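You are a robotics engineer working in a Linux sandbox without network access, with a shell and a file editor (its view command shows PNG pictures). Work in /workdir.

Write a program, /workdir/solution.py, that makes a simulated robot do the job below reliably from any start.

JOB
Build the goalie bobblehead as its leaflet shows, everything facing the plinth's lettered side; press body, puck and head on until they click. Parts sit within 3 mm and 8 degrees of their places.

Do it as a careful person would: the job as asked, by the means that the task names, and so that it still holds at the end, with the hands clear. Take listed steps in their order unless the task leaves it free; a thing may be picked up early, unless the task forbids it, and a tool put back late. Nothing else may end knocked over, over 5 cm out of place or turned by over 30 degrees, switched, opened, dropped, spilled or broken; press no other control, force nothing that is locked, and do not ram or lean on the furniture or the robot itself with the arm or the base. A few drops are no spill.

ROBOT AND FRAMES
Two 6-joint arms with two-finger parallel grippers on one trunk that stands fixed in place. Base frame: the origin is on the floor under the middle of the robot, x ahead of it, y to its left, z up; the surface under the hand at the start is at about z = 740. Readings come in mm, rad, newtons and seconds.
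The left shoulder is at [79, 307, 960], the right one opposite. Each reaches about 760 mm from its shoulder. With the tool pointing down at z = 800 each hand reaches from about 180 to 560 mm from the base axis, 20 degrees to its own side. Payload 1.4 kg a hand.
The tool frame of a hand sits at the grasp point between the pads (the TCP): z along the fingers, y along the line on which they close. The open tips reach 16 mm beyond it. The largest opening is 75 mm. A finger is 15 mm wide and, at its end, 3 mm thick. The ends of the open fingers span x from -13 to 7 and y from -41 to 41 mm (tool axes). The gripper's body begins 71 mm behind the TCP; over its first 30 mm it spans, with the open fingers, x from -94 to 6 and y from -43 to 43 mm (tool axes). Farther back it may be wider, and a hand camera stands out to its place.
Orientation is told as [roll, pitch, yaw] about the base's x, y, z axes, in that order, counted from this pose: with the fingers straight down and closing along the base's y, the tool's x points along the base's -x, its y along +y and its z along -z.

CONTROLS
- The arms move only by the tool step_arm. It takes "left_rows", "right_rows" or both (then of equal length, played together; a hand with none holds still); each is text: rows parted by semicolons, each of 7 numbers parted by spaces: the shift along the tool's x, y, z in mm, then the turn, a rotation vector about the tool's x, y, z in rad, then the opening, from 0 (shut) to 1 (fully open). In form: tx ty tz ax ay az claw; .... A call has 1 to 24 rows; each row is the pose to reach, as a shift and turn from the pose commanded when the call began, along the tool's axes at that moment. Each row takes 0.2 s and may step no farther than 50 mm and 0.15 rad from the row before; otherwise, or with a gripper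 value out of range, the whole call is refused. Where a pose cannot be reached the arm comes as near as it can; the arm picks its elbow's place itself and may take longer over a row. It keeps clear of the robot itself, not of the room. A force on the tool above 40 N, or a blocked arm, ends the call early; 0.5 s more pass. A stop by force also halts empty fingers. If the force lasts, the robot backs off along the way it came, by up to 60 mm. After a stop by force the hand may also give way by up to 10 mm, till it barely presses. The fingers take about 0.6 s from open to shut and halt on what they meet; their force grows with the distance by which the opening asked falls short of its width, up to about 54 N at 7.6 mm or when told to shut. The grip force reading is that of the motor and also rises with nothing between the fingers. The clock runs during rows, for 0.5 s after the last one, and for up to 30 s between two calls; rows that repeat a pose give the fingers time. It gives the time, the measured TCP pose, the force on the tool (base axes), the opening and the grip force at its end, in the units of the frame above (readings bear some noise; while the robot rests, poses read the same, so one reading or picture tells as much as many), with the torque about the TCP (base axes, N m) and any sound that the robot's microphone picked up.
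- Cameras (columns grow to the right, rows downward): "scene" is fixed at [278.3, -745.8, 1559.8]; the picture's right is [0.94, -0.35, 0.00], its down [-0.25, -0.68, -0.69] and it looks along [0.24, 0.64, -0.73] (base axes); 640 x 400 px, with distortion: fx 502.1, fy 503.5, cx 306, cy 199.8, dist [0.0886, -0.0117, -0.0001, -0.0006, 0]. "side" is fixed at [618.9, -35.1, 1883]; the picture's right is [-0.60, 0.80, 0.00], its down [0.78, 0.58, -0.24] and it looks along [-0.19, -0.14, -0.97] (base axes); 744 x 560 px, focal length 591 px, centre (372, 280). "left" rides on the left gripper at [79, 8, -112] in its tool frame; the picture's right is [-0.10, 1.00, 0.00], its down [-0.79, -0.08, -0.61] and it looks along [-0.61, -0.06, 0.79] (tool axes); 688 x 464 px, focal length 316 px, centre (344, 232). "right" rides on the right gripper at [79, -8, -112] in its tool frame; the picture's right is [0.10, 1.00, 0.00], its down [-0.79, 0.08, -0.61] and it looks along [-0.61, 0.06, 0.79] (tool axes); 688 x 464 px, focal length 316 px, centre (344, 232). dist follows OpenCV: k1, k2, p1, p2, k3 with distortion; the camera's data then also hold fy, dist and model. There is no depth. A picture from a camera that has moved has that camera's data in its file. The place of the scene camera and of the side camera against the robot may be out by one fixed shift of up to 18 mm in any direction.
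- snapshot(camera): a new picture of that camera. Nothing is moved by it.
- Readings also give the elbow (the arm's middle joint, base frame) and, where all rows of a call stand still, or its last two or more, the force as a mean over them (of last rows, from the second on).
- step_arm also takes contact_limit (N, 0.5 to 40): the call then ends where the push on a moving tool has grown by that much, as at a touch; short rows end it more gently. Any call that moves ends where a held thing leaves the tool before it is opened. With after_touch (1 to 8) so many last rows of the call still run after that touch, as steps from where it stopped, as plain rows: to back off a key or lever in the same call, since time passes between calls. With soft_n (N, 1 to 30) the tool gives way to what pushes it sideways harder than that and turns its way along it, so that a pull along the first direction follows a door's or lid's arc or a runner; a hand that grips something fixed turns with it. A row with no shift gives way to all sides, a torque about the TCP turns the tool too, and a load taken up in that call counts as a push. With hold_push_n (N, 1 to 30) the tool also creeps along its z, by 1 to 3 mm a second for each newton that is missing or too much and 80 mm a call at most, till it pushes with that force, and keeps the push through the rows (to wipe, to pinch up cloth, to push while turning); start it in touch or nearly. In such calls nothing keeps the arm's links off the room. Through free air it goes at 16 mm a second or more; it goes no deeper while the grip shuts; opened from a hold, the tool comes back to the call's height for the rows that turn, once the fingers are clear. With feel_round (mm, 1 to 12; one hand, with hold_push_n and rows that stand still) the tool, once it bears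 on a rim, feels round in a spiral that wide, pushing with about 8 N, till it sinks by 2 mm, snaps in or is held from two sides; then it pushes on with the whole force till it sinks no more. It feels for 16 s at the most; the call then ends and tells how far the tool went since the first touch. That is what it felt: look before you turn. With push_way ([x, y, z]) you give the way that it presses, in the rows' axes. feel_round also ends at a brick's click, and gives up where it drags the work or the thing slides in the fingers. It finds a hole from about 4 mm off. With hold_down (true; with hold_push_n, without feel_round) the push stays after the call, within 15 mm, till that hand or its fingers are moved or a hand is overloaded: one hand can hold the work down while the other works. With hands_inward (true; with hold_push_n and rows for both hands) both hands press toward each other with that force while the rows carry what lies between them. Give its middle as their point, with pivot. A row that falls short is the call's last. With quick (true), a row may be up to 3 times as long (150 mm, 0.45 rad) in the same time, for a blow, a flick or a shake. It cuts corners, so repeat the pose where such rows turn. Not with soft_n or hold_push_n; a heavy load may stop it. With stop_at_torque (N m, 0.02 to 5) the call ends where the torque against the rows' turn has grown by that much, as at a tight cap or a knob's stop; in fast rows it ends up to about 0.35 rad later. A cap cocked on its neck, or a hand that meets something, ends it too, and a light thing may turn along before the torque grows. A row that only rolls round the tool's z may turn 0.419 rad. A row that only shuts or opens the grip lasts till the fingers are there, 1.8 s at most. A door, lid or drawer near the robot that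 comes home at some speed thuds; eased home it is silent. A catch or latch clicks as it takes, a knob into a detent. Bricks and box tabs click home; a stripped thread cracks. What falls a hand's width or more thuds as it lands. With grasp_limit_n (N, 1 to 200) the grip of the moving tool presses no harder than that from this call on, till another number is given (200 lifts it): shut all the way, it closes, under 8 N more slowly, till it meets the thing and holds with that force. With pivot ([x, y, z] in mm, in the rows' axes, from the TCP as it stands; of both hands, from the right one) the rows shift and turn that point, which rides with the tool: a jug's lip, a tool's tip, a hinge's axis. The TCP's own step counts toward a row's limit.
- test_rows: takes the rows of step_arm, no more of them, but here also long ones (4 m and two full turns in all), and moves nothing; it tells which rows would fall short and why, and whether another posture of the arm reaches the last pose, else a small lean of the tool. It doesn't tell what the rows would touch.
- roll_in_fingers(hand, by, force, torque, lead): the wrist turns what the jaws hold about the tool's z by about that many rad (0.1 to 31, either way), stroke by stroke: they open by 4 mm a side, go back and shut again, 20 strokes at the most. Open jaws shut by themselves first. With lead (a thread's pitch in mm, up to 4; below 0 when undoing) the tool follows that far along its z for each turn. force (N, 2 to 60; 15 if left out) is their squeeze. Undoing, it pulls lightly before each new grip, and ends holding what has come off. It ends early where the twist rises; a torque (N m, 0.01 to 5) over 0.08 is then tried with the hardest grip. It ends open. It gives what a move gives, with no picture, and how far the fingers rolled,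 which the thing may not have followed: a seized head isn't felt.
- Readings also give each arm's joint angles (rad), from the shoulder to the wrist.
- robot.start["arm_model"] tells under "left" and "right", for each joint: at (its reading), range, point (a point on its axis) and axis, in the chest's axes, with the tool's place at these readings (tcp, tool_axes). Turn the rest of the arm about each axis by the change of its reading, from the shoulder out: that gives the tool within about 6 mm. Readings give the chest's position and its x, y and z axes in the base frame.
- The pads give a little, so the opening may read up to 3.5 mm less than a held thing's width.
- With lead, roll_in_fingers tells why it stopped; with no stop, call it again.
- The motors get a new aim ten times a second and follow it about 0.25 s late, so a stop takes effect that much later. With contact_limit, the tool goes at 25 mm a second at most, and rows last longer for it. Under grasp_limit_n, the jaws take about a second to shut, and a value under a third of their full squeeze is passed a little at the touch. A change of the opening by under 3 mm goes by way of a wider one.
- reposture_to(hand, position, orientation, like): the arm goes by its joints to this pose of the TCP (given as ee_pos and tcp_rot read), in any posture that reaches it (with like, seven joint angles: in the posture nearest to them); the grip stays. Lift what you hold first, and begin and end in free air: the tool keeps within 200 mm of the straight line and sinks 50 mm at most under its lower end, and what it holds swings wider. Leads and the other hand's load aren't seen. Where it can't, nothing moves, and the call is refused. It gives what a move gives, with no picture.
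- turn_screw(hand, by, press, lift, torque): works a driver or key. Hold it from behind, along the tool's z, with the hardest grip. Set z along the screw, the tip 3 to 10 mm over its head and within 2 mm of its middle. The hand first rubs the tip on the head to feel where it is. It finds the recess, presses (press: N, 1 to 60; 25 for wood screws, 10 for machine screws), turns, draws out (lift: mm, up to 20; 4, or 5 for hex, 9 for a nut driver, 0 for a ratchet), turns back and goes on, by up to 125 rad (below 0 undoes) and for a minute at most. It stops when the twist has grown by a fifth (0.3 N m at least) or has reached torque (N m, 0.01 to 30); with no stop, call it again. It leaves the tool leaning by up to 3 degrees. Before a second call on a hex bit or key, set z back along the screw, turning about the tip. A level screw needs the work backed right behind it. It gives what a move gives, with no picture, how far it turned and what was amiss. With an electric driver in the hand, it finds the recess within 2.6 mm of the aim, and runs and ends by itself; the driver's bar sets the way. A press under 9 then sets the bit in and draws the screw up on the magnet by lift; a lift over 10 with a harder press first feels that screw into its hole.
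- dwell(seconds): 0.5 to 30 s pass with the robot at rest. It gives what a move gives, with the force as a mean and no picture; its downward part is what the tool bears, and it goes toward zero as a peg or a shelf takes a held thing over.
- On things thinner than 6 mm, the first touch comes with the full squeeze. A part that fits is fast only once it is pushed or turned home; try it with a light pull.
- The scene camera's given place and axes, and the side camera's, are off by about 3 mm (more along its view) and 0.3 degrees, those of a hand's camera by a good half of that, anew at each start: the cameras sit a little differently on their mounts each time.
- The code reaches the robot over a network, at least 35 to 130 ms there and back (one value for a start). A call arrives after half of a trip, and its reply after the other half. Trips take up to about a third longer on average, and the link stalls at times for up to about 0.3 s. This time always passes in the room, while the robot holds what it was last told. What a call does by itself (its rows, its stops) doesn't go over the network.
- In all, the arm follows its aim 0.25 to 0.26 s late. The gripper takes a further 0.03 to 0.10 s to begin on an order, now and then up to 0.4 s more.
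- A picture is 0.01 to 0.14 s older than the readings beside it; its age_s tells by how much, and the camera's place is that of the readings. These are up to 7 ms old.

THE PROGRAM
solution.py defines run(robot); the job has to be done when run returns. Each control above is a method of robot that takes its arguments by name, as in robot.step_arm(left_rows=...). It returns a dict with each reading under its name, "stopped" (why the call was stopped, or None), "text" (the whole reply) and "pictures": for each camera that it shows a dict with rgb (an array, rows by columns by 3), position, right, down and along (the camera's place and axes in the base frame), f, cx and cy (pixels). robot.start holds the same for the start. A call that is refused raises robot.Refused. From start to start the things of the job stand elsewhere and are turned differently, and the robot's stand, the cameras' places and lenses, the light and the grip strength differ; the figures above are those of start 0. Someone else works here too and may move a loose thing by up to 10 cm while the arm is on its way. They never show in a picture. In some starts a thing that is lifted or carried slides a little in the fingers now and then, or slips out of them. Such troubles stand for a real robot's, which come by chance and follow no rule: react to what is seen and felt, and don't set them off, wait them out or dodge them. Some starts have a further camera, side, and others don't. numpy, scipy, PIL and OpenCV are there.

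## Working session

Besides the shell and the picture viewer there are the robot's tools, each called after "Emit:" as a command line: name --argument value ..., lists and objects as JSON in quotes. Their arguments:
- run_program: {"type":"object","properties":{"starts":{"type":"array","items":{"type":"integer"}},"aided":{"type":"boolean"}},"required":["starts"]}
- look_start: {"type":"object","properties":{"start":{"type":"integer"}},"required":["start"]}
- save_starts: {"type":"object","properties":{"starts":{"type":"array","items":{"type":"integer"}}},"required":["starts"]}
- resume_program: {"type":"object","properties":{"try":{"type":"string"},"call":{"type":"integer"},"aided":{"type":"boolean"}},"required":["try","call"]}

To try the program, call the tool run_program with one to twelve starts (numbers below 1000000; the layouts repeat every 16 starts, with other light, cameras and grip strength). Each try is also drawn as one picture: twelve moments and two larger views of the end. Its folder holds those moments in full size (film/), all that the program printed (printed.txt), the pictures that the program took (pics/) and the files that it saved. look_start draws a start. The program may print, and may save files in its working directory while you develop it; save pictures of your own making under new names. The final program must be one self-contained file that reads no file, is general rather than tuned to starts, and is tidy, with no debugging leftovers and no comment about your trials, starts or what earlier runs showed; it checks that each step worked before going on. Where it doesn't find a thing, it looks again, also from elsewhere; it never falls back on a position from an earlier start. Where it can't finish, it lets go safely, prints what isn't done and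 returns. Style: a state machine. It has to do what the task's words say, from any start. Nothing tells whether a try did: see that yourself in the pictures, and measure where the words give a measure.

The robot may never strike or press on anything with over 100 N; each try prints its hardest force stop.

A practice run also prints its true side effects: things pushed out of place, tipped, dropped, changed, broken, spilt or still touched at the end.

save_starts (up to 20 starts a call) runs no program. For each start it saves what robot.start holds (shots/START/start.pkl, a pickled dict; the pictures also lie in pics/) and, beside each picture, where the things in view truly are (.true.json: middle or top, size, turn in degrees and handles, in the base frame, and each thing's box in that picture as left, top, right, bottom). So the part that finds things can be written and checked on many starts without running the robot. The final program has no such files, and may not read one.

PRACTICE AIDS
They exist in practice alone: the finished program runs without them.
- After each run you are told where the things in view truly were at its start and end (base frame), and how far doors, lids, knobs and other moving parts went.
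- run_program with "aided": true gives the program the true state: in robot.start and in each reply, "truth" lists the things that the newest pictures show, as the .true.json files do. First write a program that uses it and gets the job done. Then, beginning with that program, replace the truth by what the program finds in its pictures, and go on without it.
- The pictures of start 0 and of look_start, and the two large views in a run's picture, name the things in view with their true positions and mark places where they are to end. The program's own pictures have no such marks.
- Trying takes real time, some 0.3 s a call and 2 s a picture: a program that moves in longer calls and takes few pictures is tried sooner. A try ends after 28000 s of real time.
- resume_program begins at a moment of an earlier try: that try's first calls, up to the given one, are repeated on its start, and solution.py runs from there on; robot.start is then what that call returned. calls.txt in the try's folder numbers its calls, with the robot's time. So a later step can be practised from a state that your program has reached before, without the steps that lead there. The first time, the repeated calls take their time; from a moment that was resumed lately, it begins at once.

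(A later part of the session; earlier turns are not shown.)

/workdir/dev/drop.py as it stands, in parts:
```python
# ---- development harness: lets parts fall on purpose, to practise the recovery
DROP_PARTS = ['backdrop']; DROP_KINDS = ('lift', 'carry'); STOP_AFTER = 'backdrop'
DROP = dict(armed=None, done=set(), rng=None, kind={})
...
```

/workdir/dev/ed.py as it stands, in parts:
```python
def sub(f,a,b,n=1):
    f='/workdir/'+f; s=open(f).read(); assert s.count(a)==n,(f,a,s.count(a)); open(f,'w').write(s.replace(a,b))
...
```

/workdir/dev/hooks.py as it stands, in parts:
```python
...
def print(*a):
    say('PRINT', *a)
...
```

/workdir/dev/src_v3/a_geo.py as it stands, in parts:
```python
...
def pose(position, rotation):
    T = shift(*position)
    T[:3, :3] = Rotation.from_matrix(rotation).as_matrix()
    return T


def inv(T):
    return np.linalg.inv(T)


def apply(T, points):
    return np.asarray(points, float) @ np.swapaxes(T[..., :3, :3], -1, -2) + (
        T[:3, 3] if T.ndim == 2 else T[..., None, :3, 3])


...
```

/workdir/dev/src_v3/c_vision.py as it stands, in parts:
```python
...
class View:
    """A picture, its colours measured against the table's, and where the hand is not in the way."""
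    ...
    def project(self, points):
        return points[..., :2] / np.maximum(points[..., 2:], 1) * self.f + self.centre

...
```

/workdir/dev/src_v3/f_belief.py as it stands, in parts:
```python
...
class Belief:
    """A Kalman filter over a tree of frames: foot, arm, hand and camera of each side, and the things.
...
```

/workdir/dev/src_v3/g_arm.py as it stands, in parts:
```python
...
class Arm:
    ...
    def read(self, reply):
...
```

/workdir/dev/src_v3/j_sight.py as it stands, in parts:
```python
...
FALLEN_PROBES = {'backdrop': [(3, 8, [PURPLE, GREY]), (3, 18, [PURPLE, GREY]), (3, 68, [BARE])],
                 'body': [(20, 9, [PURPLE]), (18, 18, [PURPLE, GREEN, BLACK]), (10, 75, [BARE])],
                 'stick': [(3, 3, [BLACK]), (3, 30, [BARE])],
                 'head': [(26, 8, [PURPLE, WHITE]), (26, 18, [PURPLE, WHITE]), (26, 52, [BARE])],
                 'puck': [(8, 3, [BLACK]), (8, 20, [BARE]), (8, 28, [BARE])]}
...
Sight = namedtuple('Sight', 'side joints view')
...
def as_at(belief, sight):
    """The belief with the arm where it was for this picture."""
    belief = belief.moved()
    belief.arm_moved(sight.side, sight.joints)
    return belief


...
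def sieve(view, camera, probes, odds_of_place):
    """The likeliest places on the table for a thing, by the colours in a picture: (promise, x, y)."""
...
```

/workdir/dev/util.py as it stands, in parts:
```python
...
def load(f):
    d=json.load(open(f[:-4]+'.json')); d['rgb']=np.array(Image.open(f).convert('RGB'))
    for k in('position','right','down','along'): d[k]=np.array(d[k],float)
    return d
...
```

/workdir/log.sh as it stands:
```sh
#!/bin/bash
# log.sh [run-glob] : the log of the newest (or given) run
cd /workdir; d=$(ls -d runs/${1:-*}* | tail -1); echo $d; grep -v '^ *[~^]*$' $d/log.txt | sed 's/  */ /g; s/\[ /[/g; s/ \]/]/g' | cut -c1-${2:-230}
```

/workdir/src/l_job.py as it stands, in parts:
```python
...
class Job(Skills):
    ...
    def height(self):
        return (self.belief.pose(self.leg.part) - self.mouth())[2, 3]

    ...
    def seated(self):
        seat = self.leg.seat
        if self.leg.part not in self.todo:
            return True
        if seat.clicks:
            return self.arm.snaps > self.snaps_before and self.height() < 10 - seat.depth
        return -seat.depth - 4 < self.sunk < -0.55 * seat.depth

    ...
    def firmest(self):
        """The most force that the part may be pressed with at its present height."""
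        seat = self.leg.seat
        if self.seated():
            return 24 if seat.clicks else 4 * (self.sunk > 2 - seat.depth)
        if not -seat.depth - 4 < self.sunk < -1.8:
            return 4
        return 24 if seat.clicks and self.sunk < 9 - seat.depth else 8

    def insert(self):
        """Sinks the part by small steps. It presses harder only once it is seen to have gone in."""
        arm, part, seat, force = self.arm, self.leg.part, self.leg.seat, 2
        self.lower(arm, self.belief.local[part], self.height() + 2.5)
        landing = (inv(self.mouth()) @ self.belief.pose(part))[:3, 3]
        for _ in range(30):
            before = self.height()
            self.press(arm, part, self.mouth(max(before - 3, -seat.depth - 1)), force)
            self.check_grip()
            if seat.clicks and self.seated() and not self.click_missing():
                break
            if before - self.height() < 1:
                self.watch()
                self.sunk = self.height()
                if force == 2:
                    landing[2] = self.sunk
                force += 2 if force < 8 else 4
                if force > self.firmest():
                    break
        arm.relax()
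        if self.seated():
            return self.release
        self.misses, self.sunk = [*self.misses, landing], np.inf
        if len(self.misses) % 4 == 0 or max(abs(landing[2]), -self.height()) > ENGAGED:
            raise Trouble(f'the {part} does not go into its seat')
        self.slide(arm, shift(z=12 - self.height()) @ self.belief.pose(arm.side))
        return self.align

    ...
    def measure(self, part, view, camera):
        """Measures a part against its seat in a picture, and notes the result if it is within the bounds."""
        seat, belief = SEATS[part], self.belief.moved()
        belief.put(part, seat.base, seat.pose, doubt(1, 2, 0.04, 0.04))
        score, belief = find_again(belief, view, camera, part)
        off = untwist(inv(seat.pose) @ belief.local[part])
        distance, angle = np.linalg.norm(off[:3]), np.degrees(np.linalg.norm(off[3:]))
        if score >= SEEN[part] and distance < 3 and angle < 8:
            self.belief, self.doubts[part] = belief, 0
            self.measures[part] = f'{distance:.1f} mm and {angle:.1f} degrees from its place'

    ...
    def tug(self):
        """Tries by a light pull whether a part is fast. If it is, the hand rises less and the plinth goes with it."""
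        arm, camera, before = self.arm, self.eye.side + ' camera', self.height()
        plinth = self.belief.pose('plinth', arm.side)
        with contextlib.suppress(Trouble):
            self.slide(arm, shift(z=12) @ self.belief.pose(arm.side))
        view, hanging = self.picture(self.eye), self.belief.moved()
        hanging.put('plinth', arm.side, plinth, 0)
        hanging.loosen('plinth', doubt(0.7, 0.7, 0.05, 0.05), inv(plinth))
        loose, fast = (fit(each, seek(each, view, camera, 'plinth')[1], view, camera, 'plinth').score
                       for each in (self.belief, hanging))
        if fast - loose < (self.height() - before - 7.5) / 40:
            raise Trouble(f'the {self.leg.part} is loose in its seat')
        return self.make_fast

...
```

```bash
cd /workdir; for s in 103 101 102 105; do echo "## $s"; grep -E "PRINT|TEXT|== (abandon|let_go|survey)" runs/040_start$s/log.txt | cut -c1-110 | sed 's/ where it should be//; s/PRINT //; s/ from its place//; s/ degrees//; s/ is loose in its seat/ loose/; s/insert: POKED, clicked=/POKE /; s/tugfit //; s/ clicked//; s/ does not go into its seat/ no/' | grep -v "survey t=10/" | tr '\n' '|'; echo; done
```

```text
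## 103
[62] POKE None|[64] backdrop None [0.83, 0.72] h -10.0 -> -2.2|[64] tug: the backdrop loose|[144] TEXT heard: snap|[144] POKE True|[146] body True [0.4, 0.76] h -7.1 -> -4.2|[186] POKE None|[188] stick None [0.69, 0.48] h -9.2 -> -0.6|[188] tug: the stick loose|[316] POKE None|[318] puck None [0.7, 0.36] h -5.9 -> 7.0|[318] tug: the puck loose|[326] carry: the puck is not seen|[350] TEXT heard: snap|[364] insert: the puck no|[366] puck True [0.45, 0.51] h -4.1 -> -0.7|[406] POKE None|[408] head None [0.63, 0.61] h -24.4 -> -16.9|[408] tug: the head loose|[410] head None [0.63, 0.55] h -16.9 -> -4.9|[410] tug: the head loose|[412] head None [0.63, 0.53] h -4.9 -> 4.5|[412] tug: the head loose|[440] TEXT heard: snap|[454] insert: the head no|[456] head True [0.56, 0.73] h -37.5 -> -32.5|
## 101
[60] POKE None|[62] backdrop None [0.79, 0.56] h -11.6 -> -4.8|[62] tug: the backdrop loose|[64] backdrop None [0.77, 0.64] h -4.8 -> 3.0|[64] tug: the backdrop loose|[126] POKE None|[128] body None [0.74, 0.49] h -6.2 -> 4.6|[128] tug: the body loose|[146] TEXT heard: snap|[172] insert: the body no|[174] body True [0.44, 0.71] h -5.9 -> -2.8|[214] POKE None|[216] stick None [0.68, 0.54] h -10.1 -> -2.4|[216] tug: the stick loose|[299] POKE None|[301] puck None [0.63, 0.38] h -4.6 -> 8.5|[301] tug: the puck loose|[312] align: the puck is not seen|[334] TEXT heard: snap|[349] insert: the puck no|[351] puck True [0.46, 0.63] h -4.7 -> -2.5|[406] POKE None|[408] head None [0.33, 0.69] h -30.5 -> -27.8|[412] TEXT heard: snap|[422] backdrop: 0.6 mm and 0.6|[422] body: 0.1 mm and 0.9|[422] stick: 0.6 mm and 1.0|[422] puck: 0.3 mm and 0.3|[422] head: 0.9 mm and 0.5|
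## 102
[4] == survey t=9/0 |[50] POKE None|[52] backdrop None [0.73, 0.58] h -12.1 -> -9.0|[52] tug: the backdrop loose|[54] backdrop None [0.78, 0.59] h -9.0 -> 0.2|[54] tug: the backdrop loose|[124] TEXT heard: snap|[124] POKE True|[126] body True [0.58, 0.74] h -7.9 -> -5.2|[171] insert: the stick no|[173] stick None [0.72, 0.54] h -7.5 -> 4.5|[173] tug: the stick loose|[191] POKE None|[193] stick None [0.75, 0.44] h -8.7 -> 5.7|[193] tug: the stick loose|[242] POKE None|[244] puck None [0.63, 0.41] h -5.1 -> 8.3|[244] tug: the puck loose|[263] TEXT heard: snap|[266] insert: the puck is not seen|[268] puck True [0.45, 0.74] h -6.0 -> -3.3|[313] POKE None|[315] head None [0.58, 0.73] h -27.0 -> -19.3|[319] TEXT heard: snap|[332] backdrop: 0.7 mm and 0.6|[332] body: 0.4 mm and 0.3|[332] stick: 1.5 mm and 1.0|[332] puck: 0.3 mm and 0.9|[332] head: 0.7 mm and 1.0|
## 105
[4] == survey t=6/0 |[54] POKE None|[56] backdrop None [0.72, 0.45] h -7.8 -> 7.0|[56] tug: the backdrop loose|[136] TEXT heard: snap|[136] POKE True|[138] body True [0.52, 0.71] h -7.8 -> -5.9|[178] POKE None|[180] stick None [0.71, 0.49] h -9.3 -> -0.1|[180] tug: the stick loose|[261] POKE None|[262] TEXT heard: pop|[263] puck None [0.71, 0.46] h -5.0 -> 5.2|[263] tug: the puck loose|[281] TEXT heard: snap|[284] insert: the puck is not seen|[286] puck True [0.33, 0.73] h -6.2 -> -4.3|[337] TEXT heard: snap|[337] POKE True|[339] head True [0.71, 0.53] h -16.6 -> -6.7|[339] tug: the head loose|[341] head True [0.7, 0.5] h -6.7 -> 1.8|[341] tug: the head loose|[367] TEXT heard: snap|[378] insert: the head no|[380] head True [0.38, 0.68] h -35.6 -> -33.8|[381] TEXT heard: pop|[382] TEXT heard: snap|[394] backdrop: 0.5 mm and 0.3|[394] body: 0.4 mm and 0.5|[394] stick: 2.5 mm and 0.9|[394] puck: 0.1 mm and 1.6|[394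] head: 0.8 mm and 0.4|[394] not done: a part has not, or has popped loose again|
```

```bash
cd /workdir && ./log.sh 040_start102 150 | awk -F'[][]' '$2>=158 && $2<=173'; echo; ./log.sh 040_start103 150 | awk -F'[][]' '$2>=188 && $2<=316' | grep -v "look\|press"; echo;  ./log.sh 040_start105 150 | awk -F'[][]' '$2>=252 && $2<=264'
```

```text
[158] look 42 r plinth 0.75 [-2.3 0.8 0.8 0. 0.2 0.2] stick 0.72 [-0. -0. 0.1 -0.1 -0. -0.]
[160] look 43 r stick 0.71 [-0. -0. 0. -0. 0. -0.1] plinth 0.72 [0.1 -0.3 -0.1 -0. -0. -0.]
[162] look 44 r stick 0.77 [-0. -0.1 0. -0.1 0. 0.] plinth 0.73 [-0.4 0.1 0.1 0. 0. 0.]
[164] look 45 r stick 0.71 [-0. -0. 0.1 -0. 0. 0.] plinth 0.72 [-0.1 0.4 0.5 0. 0. 0.]
[165] lower [0.3 -0.7 -1.7 -1. -0.6 -0.1] w=5.2
[166] press 2 h -1.7 -> -2.4 [0.1 -0.9] F [4.8 2.4 2.7]
[167] look 46 r stick 0.74 [-0. -0. 0.1 0. 0. 0.1] plinth 0.70 [-0.3 -0.9 -1.2 -0.1 0.1 0.]
[168] press 4 h -1.3 -> -2.8 [-0.1 -0.5] F [0.1 -0.2 6.2]
[169] press 4 h -2.8 -> -2.5 [-0.2 -0.1] F [-2.1 -0.2 7.7]
[170] look 47 r stick 0.76 [-0. -0. 0.1 0. 0. 0.] plinth 0.68 [-0.5 -0.6 -1.1 -0.1 0.1 0.]
[171] PRINT insert: the stick does not go into its seat
[171] == recover t=348/170 w=5.2
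[173] PRINT tugfit stick clicked None [0.72, 0.54] h -7.5 -> 4.5
[173] PRINT tug: the stick is loose in its seat
[173] == recover t=349/171 w=5.2

[188] PRINT tugfit stick clicked None [0.69, 0.48] h -9.2 -> -0.6
[188] PRINT tug: the stick is loose in its seat
[188] == recover t=382/177 w=4.9
[189] == regauge t=386/177 w=4.9
[203] lower [-0.6 1. 1.2 -0.4 -1.1 -0.2] w=4.9
[218] steer 3 [-1.8 1.5 -7.5 -0.3 -0.1 0.5] -> [-0.6 0.5 0.4 0.3 0.5 0.5] 0.8
[226] lower [-1. 0.2 0.8 -0.5 -0.7 -0.9] w=4.9
[242] steer 4 [-3.4 4.6 -5.5 0.4 0.5 0.2] -> [0.8 -0.9 -0.8 0.5 0.9 -0.6] 1.0
[253] lower [0.3 1. 0.9 -0.5 -1.2 -0.8] w=4.9
[271] lower [0.5 -0.8 -2.2 -1.1 -1.2 0.3] w=4.9
[276] == release t=498/215 stick misses [[-0.6, 1.0, 0.9], [-1.0, 0.2, 0.9], [0.3, 1.0, 1.0]]
[279] measure stick 0.77 [0.2 -0.3 1.2 0.6 -0.6 -0.8]
[279] == choose t=502/217 
[282] NEAR 92 puck 0.88/1 (411,27,745) y0 d 0s
[282] == reach t=514/220 right puck to plinth z20 p0.70 c22
[296] shut 16.6
[315] lower [0.1 0.6 -2.2 -1.9 -0.2 1.1] w=16.6
[316] PRINT insert: POKED, clicked=None
[316] == recover t=574/229 w=16.6

[252] steer 4 [-0.2 -0.7 -0.5 -2.6 -1.4 0.1] -> [-0.1 -0.2 0. -2.5 -1.3 -0.1] 1.2
[254] lower [-0.5 0.6 -0.6 2. 1.7 0.1] w=16.5
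[255] press 2 h -0.6 -> -0.9 [0.2 1.8] F [-5.4 -1.4 3.]
[256] look 74 r puck 0.68 [-0. 0.1 -0. -0.1 0. 0.] plinth 0.71 [0.2 0.2 0.3 0. -0. 0.]
[257] press 4 h -1.2 -> -2.1 [-0.5 1.8] F [-0.4 -0.3 4.8]
[258] look 75 r puck 0.67 [-0. 0.1 -0. -0. -0. 0.] plinth 0.68 [0.1 -0.3 -0.3 -0. -0. -0.]
[259] press 6 h -1.8 -> -2.8 [-0.3 1.9] F [-0.1 -0.2 7.3]
[260] look 76 r puck 0.63 [-0. 0.1 -0. 0. -0. 0.] plinth 0.69 [0.9 -1. -0.4 -0. -0. -0.2]
[261] press 8 h -2.5 -> -5.0 [0.3 3.8] F [0.8 0.8 6.3]
[261] PRINT insert: POKED, clicked=None
[261] == recover t=477/205 w=16.5
[262] TEXT heard: pop
[263] PRINT tugfit puck clicked None [0.71, 0.46] h -5.0 -> 5.2
[263] PRINT tug: the puck is loose in its seat
[263] == recover t=479/206 w=16.6
[264] == regauge t=482/206 w=16.6
```

```bash
cd /workdir && python3 - <<'E'
import sys; sys.path.insert(0,'dev')
from ed import *
f='src/l_job.py'
sub(f,"""        if self.seated():
            return self.release
        self.misses, self.sunk =""","""        if self.seated():
            return self.release
        if self.height() < min(self.sunk, 0) - 3.5 and self.sunk < np.inf:    # it has slipped in as the arm eased off
            return self.insert
        self.misses, self.sunk =""")
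sub('dev/drop.py',"DROP_PARTS = ['backdrop']; DROP_KINDS = ('lift', 'carry'); STOP_AFTER = 'backdrop'","DROP_PARTS = ['body', 'stick', 'puck', 'head']; DROP_KINDS = ('lift', 'carry'); STOP_AFTER = 'none'")
E
awk 'length>120' src/*.py; ./build.sh hooks drop; cat ev.sh
```

```text
2397 solution.py
#!/bin/bash
# ev.sh run [chars]: the events from the first drop on
cd /workdir; d=$(ls -d runs/$1* | tail -1); echo "## $d"; sed -n '/DROPPED\|left the tool/,$p' $d/log.txt | grep -E "== (reach|release|regauge|abandon|let_go|finish)|PRINT|TEXT|AMISS|Error|NOTHING|FAR|NEAR|plan" | grep -v "heard: snap$\|misses \[\]\|not done" | sed -E 's/  */ /g; s/\[ /[/g; s/ \]/]/g; s/== (reach|release) t=[0-9/]* //; s/ t=[0-9/]*//; s/; the commanded.*//; s/PRINT //; s/backdrop/bd/g; s/ where it should be//; s/the (right|left) arm was stopped: //; s/([0-9]\.[0-9])[0-9]([] ])/\1\2/g; s/ [0-9]+s$//' | cut -c1-140 | tr '\n' '|' | cut -c1-${2:-1800}; echo
```

Emit:
run_program --starts '[108,109,110]' --aided true

```text
start 108: the program ran to its end; ended at 1923 s after 555 calls; force stops 0; side effects: none; picture: runs/041_start108/film.png
truly, at the start (base frame, mm): backdrop board middle [529.0, -456.0, 791.0], turned -59.0 degrees; goalie stick middle [476.0, -367.0, 787.0], turned -59.0 degrees; goalie body middle [550.0, -250.0, 786.0], turned 72.0 degrees; tiny puck middle [511.0, 63.0, 745.0], turned 8.0 degrees; polar bear head middle [643.0, -488.0, 772.0], turned 101.0 degrees; mini ginger ale can middle [-85.0, -522.0, 784.0], turned 180.0 degrees; small juice box middle [-85.0, -612.0, 782.0], turned 180.0 degrees; neck spring middle [544.0, -249.0, 855.0], turned to -0.0 degrees (shut 0.0, open 10.0); bobblehead plinth middle [555.0, -150.0, 752.0], turned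 -90.0 degrees; chilling stone box middle [-35.0, -692.0, 758.0], turned 180.0 degrees; yellow button cap middle [530.0, 170.0, 749.0], turned -90.0 degrees; blue battery middle [530.0, 238.0, 765.0], turned -90.0 degrees; battery cover middle [610.0, 150.0, 758.0], turned -90.0 degrees; slotted rest middle [505.0, -414.0, 748.0], turned -59.0 degrees; label feeder middle [-35.0, -833.0, 777.0], turned 180.0 degrees
truly, at the end (base frame, mm): backdrop board middle [588.0, -151.0, 791.0], turned -90.0 degrees; goalie stick middle [523.0, -138.0, 789.0], turned -90.0 degrees; goalie body middle [549.0, -150.0, 798.0], turned -90.0 degrees; tiny puck middle [525.0, -183.0, 763.0], turned 7.0 degrees; polar bear head middle [328.0, -458.0, 762.0], turned 81.0 degrees; slotted rest middle [504.0, -415.0, 748.0], turned -60.0 degrees; small sage tin middle [15.0, -612.0, 768.0], turned 180.0 degrees; mini ginger ale can middle [-85.0, -522.0, 784.0], turned 180.0 degrees; blue battery middle [530.0, 238.0, 765.0], turned -90.0 degrees; neck spring middle [554.0, -150.0, 866.0], turned to 0.0 degrees (shut 0.0, open 10.0)
truly, parts that move: neck spring turns from 0 (shut) to 10 (open) degrees: -0 at the start, -0.2 to 1.2 on the way, 0 at the end

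start 109: the program ran to its end; ended at 2333 s after 614 calls; force stops 0; side effects: bh head on the floor; picture: runs/041_start109/film.png
truly, at the start (base frame, mm): backdrop board middle [518.0, -525.0, 791.0], turned -96.0 degrees; goalie stick middle [529.0, -422.0, 787.0], turned -96.0 degrees; goalie body middle [383.0, -164.0, 786.0], turned -35.0 degrees; tiny puck middle [521.0, 1.0, 745.0], turned 157.0 degrees; polar bear head middle [437.0, -358.0, 772.0], turned 107.0 degrees; neck spring middle [386.0, -160.0, 855.0], turned to -0.0 degrees (shut 0.0, open 10.0); slotted rest middle [523.0, -478.0, 748.0], turned -96.0 degrees; yellow button cap middle [480.0, 120.0, 749.0], turned -90.0 degrees; bobblehead plinth middle [505.0, -200.0, 752.0], turned -90.0 degrees; blue battery middle [480.0, 188.0, 765.0], turned -90.0 degrees; battery cover middle [560.0, 100.0, 758.0], turned -90.0 degrees; blue battery middle [545.0, 188.0, 765.0], turned -90.0 degrees; thumb nut middle [480.0, 250.0, 747.0], turned -90.0 degrees
truly, at the end (base frame, mm): backdrop board middle [539.0, -201.0, 791.0], turned -90.0 degrees; goalie stick middle [474.0, -189.0, 789.0], turned -90.0 degrees; goalie body middle [499.0, -200.0, 798.0], turned -90.0 degrees; tiny puck middle [476.0, -233.0, 763.0], turned 172.0 degrees; polar bear head middle [-218.0, -270.0, 25.0], turned 144.0 degrees; goal light base middle [520.0, 437.0, 769.0], turned -90.0 degrees; neck spring middle [505.0, -200.0, 866.0], turned to 0.0 degrees (shut 0.0, open 10.0); thumb nut middle [480.0, 250.0, 747.0], turned -90.0 degrees; slotted rest middle [523.0, -477.0, 748.0], turned -95.0 degrees; blue battery middle [480.0, 188.0, 765.0], turned -90.0 degrees; small sage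 tin middle [-35.0, -662.0, 768.0], turned 180.0 degrees; thumb nut middle [545.0, 250.0, 747.0], turned -90.0 degrees
truly, parts that move: neck spring turns from 0 (shut) to 10 (open) degrees: -0 at the start, -3 to 3 on the way, 0 at the end

start 110: the program ran to its end; ended at 1116 s after 439 calls; force stops 0; side effects: none; picture: runs/041_start110/film.png
truly, at the start (base frame, mm): backdrop board middle [561.0, -355.0, 791.0], turned -75.0 degrees; goalie stick middle [534.0, -255.0, 787.0], turned -75.0 degrees; goalie body middle [338.0, -200.0, 786.0], turned -72.0 degrees; tiny puck middle [420.0, -228.0, 745.0], turned -153.0 degrees; polar bear head middle [492.0, 113.0, 772.0], turned 174.0 degrees; neck spring middle [343.0, -199.0, 855.0], turned to -0.0 degrees (shut 0.0, open 10.0); slotted rest middle [549.0, -308.0, 748.0], turned -75.0 degrees; bobblehead plinth middle [505.0, -100.0, 752.0], turned -90.0 degrees; yellow button cap middle [480.0, 220.0, 749.0], turned -90.0 degrees; small cherry jar middle [-35.0, -472.0, 773.0], turned 180.0 degrees; blue battery middle [480.0, 288.0, 765.0], turned -90.0 degrees; battery cover middle [560.0, 200.0, 758.0], turned -90.0 degrees; blue battery middle [545.0, 288.0, 765.0], turned -90.0 degrees; small sage tin middle [-35.0, -562.0, 768.0], turned 180.0 degrees; thumb nut middle [480.0, 350.0, 747.0], turned -90.0 degrees
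truly, at the end (base frame, mm): backdrop board middle [539.0, -101.0, 791.0], turned -90.0 degrees; goalie stick middle [474.0, -88.0, 789.0], turned -90.0 degrees; goalie body middle [499.0, -100.0, 798.0], turned -90.0 degrees; tiny puck middle [476.0, -133.0, 763.0], turned -138.0 degrees; polar bear head middle [503.0, -100.0, 883.0], turned -1.0 degrees; thumb nut middle [480.0, 350.0, 747.0], turned -90.0 degrees; blue battery middle [480.0, 288.0, 765.0], turned -90.0 degrees; small cherry jar middle [-35.0, -472.0, 773.0], turned 180.0 degrees; goal light base middle [520.0, 537.0, 769.0], turned -90.0 degrees; small sage tin middle [-35.0, -562.0, 768.0], turned 180.0 degrees; thumb nut middle [545.0, 350.0, 747.0], turned -90.0 degrees; yellow button cap middle [480.0, 220.0, 749.0], turned -90.0 degrees; blue battery middle [545.0, 288.0, 765.0], turned -90.0 degrees; slotted rest middle [548.0, -309.0, 748.0], turned -74.0 degrees; neck spring middle [505.0, -100.0, 866.0], turned to 1.0 degrees (shut 0.0, open 10.0)
truly, parts that move: neck spring turns from 0 (shut) to 10 (open) degrees: -0 at the start, -2.9 to 1.5 on the way, 1 at the end
```

```bash
cd /workdir; for s in 108 109 110; do echo "## $s"; d=runs/041_start$s; n=$(grep -n "DROPPED head\|head.*left the tool" $d/log.txt | head -1 | cut -d: -f1); grep -E "DROPPED|left the tool" $d/log.txt | cut -c1-120; tail -n +$((n-6)) $d/log.txt | grep -E "== (reach|release|regauge|abandon|let_go|finish)|PRINT|TEXT|AMISS|Error|NOTHING|FAR|NEAR|plan|TRUTH" | sed -E 's/  */ /g; s/\[ /[/g; s/ \]/]/g; s/; the commanded.*//; s/PRINT //; s/ where it should be//' | cut -c1-140 | tr '\n' '|' | cut -c1-3200; echo; done
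```

```text
## 108
[140] PRINT carry: the right arm was stopped: DROPPED body (carry)
[203] PRINT carry: the right arm was stopped: DROPPED stick (carry)
[311] PRINT grasp: the right arm was stopped: DROPPED puck (lift)
[399] PRINT carry: the right arm was stopped: DROPPED head (carry)
[384] == reach t=845/552 right head to body z46 p0.40 c12|[399] carry: the right arm was stopped: DROPPED head (carry)|[415] FAR 101 head 0.56/1 (629,-205,769) y81 d[0.48 -0.73 0.48] rival 0.56 (617,-186,773) y86 d 127s|[417] NEAR 102 head 0.46/1 (721,-215,770) y159 d[0.58 -0.66 0.48] rival 0.42 (541,-234,778) y118 d[-0.58 -0.73 0.37] 138s|[417] choose: the head is not seen|[419] NEAR 103 head 0.40/1 (691,-318,776) y-172 d[-0.15 -0.52 -0.84] rival 0.39 (677,-331,774) y47 d[-0.6 -0.51 0.61] 122s|[419] choose: the head is not seen|[423] NEAR 104 head 0.46/1 (558,-77,773) y-110 d[-0.57 -0.56 0.6] rival 0.43 (567,-369,770) y-97 d[0.01 0.83 -0.55] 117s|[423] choose: the head is not seen|[437] FAR 105 head 0.58/2 (550,-112,895) y-106 d rival 0.57 (724,-228,774) y66 d[0.62 -0.56 0.54] 103s|[439] NEAR 106 head 0.38/1 (604,-145,783) y-120 d[-0.6 0.47 0.65] rival 0.35 (602,-137,773) y64 d 113s|[439] choose: the head is not seen|[441] NEAR 107 head 0.48/1 (632,-173,770) y159 d[0.97 0.22 0.02] rival 0.46 (614,-159,773) y-70 d 98s|[441] plan 19 head None 8s|[441] plan 20 head None 2s|[441] choose: no grip brings the head to its place|[455] FAR 108 head 0.55/1 (754,14,774) y85 d[0.63 -0.57 0.52] rival 0.50 (548,-121,896) y-91 d 92s|[458] NEAR 109 head 0.46/1 (710,-86,773) y144 d[0.08 -0.06 1.] rival 0.46 (746,28,775) y75 d[-0.69 -0.47 0.56] 147s|[458] choose: the head is not seen|[463] NEAR 110 head 0.43/1 (725,-143,775) y-7 d[-0.63 -0.52 0.57] rival 0.39 (769,51,771) y126 d[0.54 -0.71 0.45] 138s|[463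] choose: the head is not seen|[465] NEAR 111 head 0.38/1 (733,-155,771) y102 d[0.59 -0.61 0.53] rival 0.33 (764,50,774) y112 d[0.57 -0.59 0.57] 145s|[465] choose: the head is not seen|[479] FAR 112 head 0.51/1 (745,-95,773) y-103 d[0.6 0.57 0.56] rival 0.50 (716,-156,772) y20 d[-0.07 -0.55 0.84] 117s|[482] NEAR 113 head 0.40/2 (751,-15,772) y172 d[0.59 -0.61 0.53] rival 0.31 (762,-11,773) y-108 d 126s|[482] choose: the head is not seen|[484] NEAR 114 head 0.37/1 (757,31,772) y99 d[-0.46 -0.64 0.62] rival 0.37 (748,-23,776) y-120 d[0.48 0.43 0.77] 131s|[484] choose: the head is not seen|[489] NEAR 115 head 0.18/1 (870,-33,770) y-12 d[0.65 0.52 -0.56] rival 0.18 (860,-34,773) y-7 d[0.07 0.84 -0.54] 137s|[489] choose: the head is not seen|[503] FAR 116 head 0.57/1 (764,55,771) y59 d[-0.21 -0.71 0.67] rival 0.53 (498,-110,777) y-38 d[0.49 0.55 -0.67] 95s|[507] NEAR 117 head 0.48/1 (801,-12,777) y-99 d[0.57 0.1 -0.81] rival 0.41 (823,-35,773) y151 d 123s|[507] plan 21 head None 2s|[507] plan 22 head None 2s|[507] choose: no grip brings the head to its place|[521] FAR 118 head 0.56/1 (756,53,774) y-75 d[-0.5 0.51 0.7] rival 0.50 (748,-45,767) y-170 d[0.72 0.67 0.18] 102s|[524] NEAR 119 head 0.40/2 (745,30,770) y62 d[-0.6 -0.6 0.53] rival 0.38 (838,-11,773) y146 d 132s|[524] choose: the head is not seen|[529] NEAR 120 head 0.47/1 (817,34,766) y-135 d[-0.75 0.65 0.09] rival 0.45 (769,64,772) y-67 d[-0.53 0.62 0.58] 128s|[529] plan 23 head None 2s|[529] plan 24 head None 2s|[529] choose: no grip brings the head to its place|[543] FAR 121 head 0.58/1 (811,25,765) y167 d[-0.98 0.05 -0.17] rival 0.56 (825,62,769) y-71 d[0.03 1. -0.03] 101s|[546] NEAR 122 head 0.47/1 (806

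## 109
[80] PRINT carry: the right arm was stopped: DROPPED body (carry)
[108] TEXT stopped in row 8 (right hand): the held thing left the tool; the commanded pose is now the measured one
[110] PRINT grasp: the right arm was stopped: stopped in row 8 (right hand): the held thing left the tool; the commanded
[190] TEXT stopped in row 20 (right hand): the held thing left the tool; the commanded pose is now the measured one
[192] PRINT carry: the right arm was stopped: stopped in row 20 (right hand): the held thing left the tool; the commande
[278] PRINT grasp: the right arm was stopped: DROPPED stick (lift)
[377] PRINT grasp: the right arm was stopped: DROPPED puck (lift)
[447] PRINT carry: the right arm was stopped: DROPPED head (carry)
[445] TEXT heard: thud, thud, thud|[447] carry: the right arm was stopped: DROPPED head (carry)|[463] FAR 108 head 0.56/1 (492,-129,788) y-37 d[0.44 0.61 -0.67] rival 0.55 (616,-252,776) y-54 d[0.45 -0.39 0.8] 112s|[465] NEAR 109 head 0.36/1 (454,-211,768) y169 d[-0.57 -0.52 -0.63] rival 0.36 (442,-205,773) y-21 d 113s|[465] choose: the head is not seen|[467] NEAR 110 head 0.42/1 (580,-182,773) y143 d rival 0.37 (492,-162,784) y-88 d[-0.79 -0.55 0.28] 150s|[467] choose: the head is not seen|[471] NEAR 111 head 0.44/1 (519,-122,776) y-162 d[0.98 0.17 0.12] rival 0.38 (515,-327,770) y18 d[-0.41 -0.63 -0.65] 127s|[471] choose: the head is not seen|[485] FAR 112 head 0.60/1 (593,-231,764) y22 d[0.68 -0.73 0.08] rival 0.40 (518,-155,773) y54 d 132s|[488] NEAR 113 head 0.40/1 (531,-213,789) y-30 d[0.52 -0.69 0.5] rival 0.36 (518,-225,773) y-144 d 146s|[488] choose: the head is not seen|[490] NEAR 114 head 0.40/1 (537,-232,773) y-178 d rival 0.39 (671,-233,781) y47 d[-0.73 0.13 0.67] 139s|[490] choose: the head is not seen|[492] NEAR 115 head 0.55/1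 (632,-168,777) y-63 d[0.45 -0.56 0.7] rival 0.37 (633,-223,770) y125 d[0.02 -0.77 0.63] 139s|[492] plan 26 head 57 12s|[492] == reach t=1475/2322 right head to world (343,-172 up-0.0) z44 p-1.70 c57|[495] reach: the head is not seen|[498] NEAR 117 head 0.41/1 (540,-161,786) y-109 d[-0.54 -0.69 0.49] rival 0.28 (553,-159,773) y126 d 140s|[498] choose: the head is not seen|[500] NEAR 118 head 0.43/1 (501,-274,775) y-121 d[0.66 -0.45 0.61] rival 0.42 (656,-138,779) y-141 d[0.81 0.07 0.59] 105s|[500] choose: the head is not seen|[515] FAR 119 head 0.56/1 (631,-308,773) y155 d[0.01 0.15 0.99] rival 0.49 (579,-215,773) y83 d 113s|[517] NEAR 120 head 0.42/1 (668,-224,780) y57 d[-0.81 0.05 0.59] rival 0.40 (506,-250,790) y-60 d[0.78 0.18 0.6] 128s|[517] choose: the head is not seen|[519] NEAR 121 head 0.41/1 (672,-222,770) y-56 d[0.14 0.96 0.25] rival 0.38 (600,-354,779) y40 d[-0.73 -0.25 0.63] 128s|[519] choose: the head is not seen|[521] NEAR 122 head 0.35/1 (653,-345,777) y157 d[0.28 0.1 0.96] rival 0.18 (714,-216,770) y55 d[-0.58 -0.71 0.4] 138s|[521] choose: the head is not seen|[535] FAR 123 head 0.58/1 (595,-231,766) y-169 d[-0.66 0.75 -0.04] rival 0.51 (584,-191,773) y63 d 128s|[538] NEAR 124 head 0.42/1 (499,-268,770) y164 d[0.18 -0.98 0.13] rival 0.40 (667,-239,765) y154 d[0.48 -0.74 0.48] 127s|[538] choose: the head is not seen|[543] NEAR 125 head 0.45/1 (646,-260,777) y49 d[0.66 -0.47 0.58] rival 0.36 (652,-260,768) y166 d[-0.73 0.67 -0.12] 126s|[543] choose: the head is not seen|[547] NEAR 126 head 0.38/1 (635,-354,771) y82 d[-0.03 -0.56 0.83] rival 0.37 (665,-233,773) y5 d 114s|[547] choose: the head is not seen|[561] FAR 127 head 0.49/1 (680,-107,771) y46 d[-0.13 -0.74 0.66] rival 0.47 (670,-180,773) y-100 d[-0.47 0.59 0.66] 114s|[564] NEAR 128 head 0.39/1 (681,-43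,779) y58 d[-0.7 -0.1 0.71] rival 0.29 (694,-34,773) y-124 d 117s|[564] choose: the head is not seen|[566] NEAR 129 head 0.45/1 (666,-203,775) y125 d[0.49 -0.45 0.74] rival 0.39 (671,-119,776) y129 d[0.46 -0.48 0.75] 122s|[566] choose: the head is not seen|[568] NEAR 130 head 0.36/1 (664,-189,773) y128 d rival 0.33 (681,-106,772) y65 d[-

## 110
[79] PRINT grasp: the right arm was stopped: DROPPED body (lift)
[190] PRINT grasp: the right arm was stopped: DROPPED stick (lift)
[282] PRINT grasp: the right arm was stopped: DROPPED puck (lift)
[377] PRINT grasp: the right arm was stopped: DROPPED head (lift)
[359] == reach t=891/642 right head to body z46 p0.40 c12|[377] grasp: the right arm was stopped: DROPPED head (lift)|[394] FAR 92 head 0.73/6 (396,-0,773) y-62 d rival 0.43 (498,-63,773) y22 d 40s|[396] NEAR 93 head 0.70/3 (395,1,773) y-62 d rival 0.38 (444,-138,774) y2 d[0.53 0.43 -0.74] 137s|[396] == reach t=993/826 right head to body z46 p0.40 c12|[432] TEXT heard: snap|[433] == release t=1094/847 head misses []|[438] == finish t=1105/855 |[439] backdrop: 1.1 mm and 0.3 degrees from its place|[439] body: 0.5 mm and 0.6 degrees from its place|[439] stick: 0.6 mm and 0.5 degrees from its place|[439] puck: 0.4 mm and 0.3 degrees from its place|[439] head: 0.8 mm and 1.3 degrees from its place|
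```

```bash
cd /workdir && cat dev/lib2.py | head -30; ls runs/041_start108/*.pkl | grep survey; cat > /tmp/sv.py <<'E'
import sys,pickle,glob,numpy as np,cv2
ns={}; exec(''.join(open(f).read() for f in sorted(glob.glob('/workdir/src/*.py'))),ns); globals().update(ns)
vb,ss=pickle.load(open(sys.argv[1],'rb')); b=Belief.__new__(Belief); b.__dict__.update(vb)
P=np.array(eval(sys.argv[2]),float); ims=[]
for side,q,rgb,tint in ss:
    pic=dict(rgb=rgb,f=316.1,cx=344.,cy=232.); v=View(pic,tint); s=Sight(side,q,v); bb=as_at(b,s); cam=bb.pose(side+' camera')
    uv=v.project(apply(inv(cam),P[None]))[0]
    leads=sieve(v,cam,FALLEN_PROBES['head'],lambda p:np.ones(p.shape[:-1]))
    print(side,uv.round(),np.round(leads,2).tolist())
    im=(255*(rgb/255)**.6).astype(np.uint8).copy(); cv2.circle(im,tuple(uv.astype(int).tolist()),40,(255,255,0),1)
    ims.append(cv2.resize(cv2.rotate(im,cv2.ROTATE_180),(516,348),interpolation=cv2.INTER_AREA))
cv2.imwrite('/tmp/m.png',np.vstack([np.hstack(ims[:3]),np.hstack(ims[3:])])[...,::-1])
E
f=$(ls runs/041_start108/survey*.pkl | sort -V | tail -2 | head -1); grep -n "== survey" runs/041_start108/log.txt | cut -c1-40 | tr '\n' ' '; python3 /tmp/sv.py runs/041_start108/survey5.pkl 328,-458,762; sed -n 1,75p src/c_vision.py
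```

```text
import sys,pickle,json,glob,os,time
from PIL import Image
for f in sorted(glob.glob('/workdir/src/*.py')): exec(compile(open(f).read(),f,'exec'))
np.set_printoptions(linewidth=200,suppress=True,precision=2)
_s=open('/workdir/dev/lib.py').read(); exec(_s[_s.index('def tile'):_s.index('def coarse')])
def truth_poses(things):
    W={}
    for t in things:
        for w,n,off,dy in(('bobblehead plinth','plinth',(0,0),0),('goalie body','body',(0,5.5),0),('bear head','head',(0,2),-90),('backdrop board','backdrop',(0,0),0),('goalie stick','stick',(5.5,0),0),('tiny puck','puck',(0,0),0)):
            if w in t['name']: W[n]=shift(*t['centre'][:2],t['foot_top_z'][0])@turn('z',np.radians(t['yaw']+dy))@shift(*off)
    return W
def layout(s):
    W=truth_poses([t for f in glob.glob(f'/workdir/shots/{s}/pics/*.true.json') for t in json.load(open(f))['things']])
    W.setdefault('plinth',stand(605,-150,-np.pi/2)); W['rest']=W['backdrop']@inv(IN_REST['backdrop'].pose); return W
class Fake:
    def __init__(s,n): s.start=pickle.load(open(f'/workdir/shots/{n}/start.pkl','rb'))
def load_look(run,n):
    d=sorted(glob.glob('/workdir/runs/%s*'%run))[-1]; v,rgb,tint,side,w,names=pickle.load(open(d+'/look%03d.pkl'%n,'rb'))
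    b=Belief.__new__(Belief); b.__dict__.update(v); view=View(dict(rgb=rgb,f=316.1,cx=344,cy=232),tint); view.hide_hand(b.local[side+' camera'],w); return b,view,side,names
def load_survey(run,name='survey.pkl'):
    d=sorted(glob.glob('/workdir/runs/%s*'%run))[-1]; v,S=pickle.load(open(d+'/'+name,'rb'))
    b=Belief.__new__(Belief); b.__dict__.update(v); sights=[]
    for side,q,rgb,tint in S:
        view=View(dict(rgb=rgb,f=316.1,cx=344,cy=232),tint); view.hide_hand(b.local[side+' camera'],75); sights.append(Sight(side,q,view))
    return b,sights
def cameras(b,sights):
    out=[]
    for side,q,view in sights: c=b.moved(); c.arm_moved(side,q); out.append((view,c.pose(side+' camera')))
    return out
def wrap(a): return (a+np.pi)%(2*np.pi)-np.pi
runs/041_start108/survey.pkl
runs/041_start108/survey10.pkl
runs/041_start108/survey11.pkl
runs/041_start108/survey2.pkl
runs/041_start108/survey3.pkl
runs/041_start108/survey4.pkl
runs/041_start108/survey5.pkl
runs/041_start108/survey6.pkl
runs/041_start108/survey7.pkl
runs/041_start108/survey8.pkl
runs/041_start108/survey9.pkl
1:[5] == survey t=10/0  76:[142] == survey t=299/161  106:[205] == survey t=476/380  163:[313] == survey t=673/443  206:[401] == survey t=881/556  221:[423] == survey t=1017/1064  234:[441] == survey t=1139/1392  249:[465] == survey t=1309/1920  264:[489] == survey t=1479/2435  273:[507] == survey t=1576/2661  286:[529] == survey t=1713/3030  left [-9038. -4505.] [[0.77, 760.0, 640.0], [0.75, 715.0, 470.0], [0.72, 845.0, 510.0]]
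left [-277.  117.] [[0.66, 560.0, -115.0], [0.65, 755.0, 645.0], [0.64, 520.0, 595.0]]
left [106. 257.] [[0.84, 310.0, -465.0], [0.74, 820.0, 215.0], [0.74, 685.0, 170.0]]
right [361. 139.] [[0.79, 310.0, -460.0], [0.62, 365.0, -705.0], [0.61, 525.0, -425.0]]
right [239.  98.] [[0.77, 300.0, -465.0], [0.67, 610.0, 330.0], [0.54, 710.0, -320.0]]
right [101. -17.] [[0.62, 780.0, 50.0], [0.6, 535.0, -225.0], [0.57, 710.0, -330.0]]

# ---------------------------------------------------------------- pictures

# Each paint is a blend of two Gaussians: mean and spread of warmth, purpleness and log brightness,
# all measured against the table. The last two rows are for the table and for everything else.
COLOURS = np.array([
    [(-.16, .24, -.6, .17, .10, .6), (-.32, .51, -.7, .12, .22, .5)],
    [(0.0, -.32, .1, .18, .14, .45), (.50, -.74, -.3, .25, .20, .4)],
    [(-.10, -.01, -.1, .10, .04, .4), (-.28, -.02, .6, .08, .03, .4)],
    [(-.35, .03, -.6, .09, .05, .55), (-.04, .08, -1.5, .18, .08, .6)],
    [(-.18, 0.0, -.3, .10, .03, .4), (-.36, -.01, .3, .09, .04, .4)],
    [(.33, -.05, -.3, .13, .04, .35), (.58, -.12, -.6, .13, .05, .4)],
    [(.35, -.09, -.2, .14, .04, .45), (.15, -.05, .2, .10, .03, .3)],
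    [(0.0, .17, -1.5, .18, .09, .5), (-.36, .08, -.2, .08, .08, .7)],
    [(-.38, .04, -.6, .07, .05, .8), (-.33, .17, -1.7, .12, .10, .7)],
    [(-.24, -.01, .3, .13, .03, .5), (-.24, .07, -.7, .12, .07, .6)],
    [(.02, 0.0, 0.0, .08, .025, .2), (.05, 0.0, -.2, .14, .035, .5)],
    [(-.25, -.02, .5, .14, .04, .5), (-.10, 0.0, -.4, .35, .25, .9)]], np.float32)
FINGER_HULLS = np.array([
    [(7, 0, 16), (7, 3, 16), (-2, 0, 16), (-14, 0, 1), (-55, 1, -35), (7, 26, -48), (3, 27, -70), (3, 1, -70)],
    [(-55, 1, -35), (-94, 1, -44), (-94, 1, -70), (3, 1, -70),
     (3, 27, -70), (3, 27, -58), (3, 1, -58), (-55, 20, -50)]])
FINGER_RIM = np.array([(-42, 1.8, -24), (-14, -0.8, 1), (-2, -0.65, 14.1), (7, -0.3, 14.1), (7, 2.3, 14.1),
                       (7, 7.0, -12.2), (7, 19.5, -42)])
PALM_HULL = np.array(list(itertools.product((6, -94), (-46, 46), (-56, -120))))
Outline = namedtuple('Outline', 'points uv normal paints')
LINE = -2    # in place of the paints beside an edge, for a thin light line


def sample(image, uv):
    uv = np.asarray(uv, np.float32)
    return cv2.remap(image, uv[..., 0], uv[..., 1], cv2.INTER_LINEAR, borderMode=cv2.BORDER_REPLICATE)


def blur(image, sigma):
    return cv2.GaussianBlur(image, (0, 0), sigma)


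def contrast(a, b):
    """The step between two colours, with a change of hue counting threefold, and that per brightness."""
    mean, step = (a + b) / 2, b - a
    along = (step * unit(mean + 5)).sum(-1)
    size = np.sqrt(np.maximum(9 * (step ** 2).sum(-1) - 8 * along ** 2, 0))
    return size, size / (mean.mean(-1) + 12)


def paint_odds(colour):
    """For each paint, the chance that a pixel shows it and not the background; last, that it is the table."""
    mean, spread = COLOURS[..., :3].reshape(-1, 3), COLOURS[..., 3:].reshape(-1, 3)
    square = colour ** 2 @ spread.T ** -2 - 2 * colour @ (mean / spread ** 2).T + ((mean / spread) ** 2).sum(1)
    density = np.exp(-0.5 * np.minimum(square, 60)) / spread.prod(1)
    density = density[..., ::2] + density[..., 1::2]
    table, other = 0.7 * density[..., -2:-1], 0.3 * density[..., -1:] + 0.01
    return np.concatenate([density[..., :-2] / (density[..., :-2] + table + other), table / (table + other)], -1)


class View:
    """A picture, its colours measured against the table's, and where the hand is not in the way."""

    def __init__(self, picture, table_tint=None):
        self.rgb = picture['rgb'].astype(np.float32)
        self.f, self.centre = picture['f'], np.array([picture['cx'], picture['cy']]) - 0.5
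        self.clear = np.ones(self.rgb.shape[:2], np.float32)
        colour = np.log(blur(self.rgb, 0.8) + 3) @ np.float32([[.57, .82, .333], [.25, -1.39, .333], [-.82, .57, .333]])
        tint = colour[::4, ::4, :2].reshape(-1, 2)
        self.tint, spread = ((0.6, 0.09), 0.25) if table_tint is None else (table_tint, 0.1)
        for spread in (spread, 0.12, 0.08):
            weight = np.exp(-0.5 * ((tint - self.tint) ** 2).sum(1) / spread ** 2)
            self.tint = (weight @ tint + 300 * np.array(self.tint)) / (weight.sum() + 300)
        colour[..., :2] -= self.tint
        wood = np.exp(-0.5 * (colour[::8, ::8, :2] ** 2).sum(-1) / 0.08 ** 2) + 1e-4
        colour[..., 2] -= cv2.resize(blur(wood * colour[::8, ::8, 2], 8) / blur(wood, 8), self.size)
        self.colour = colour

    @property
```

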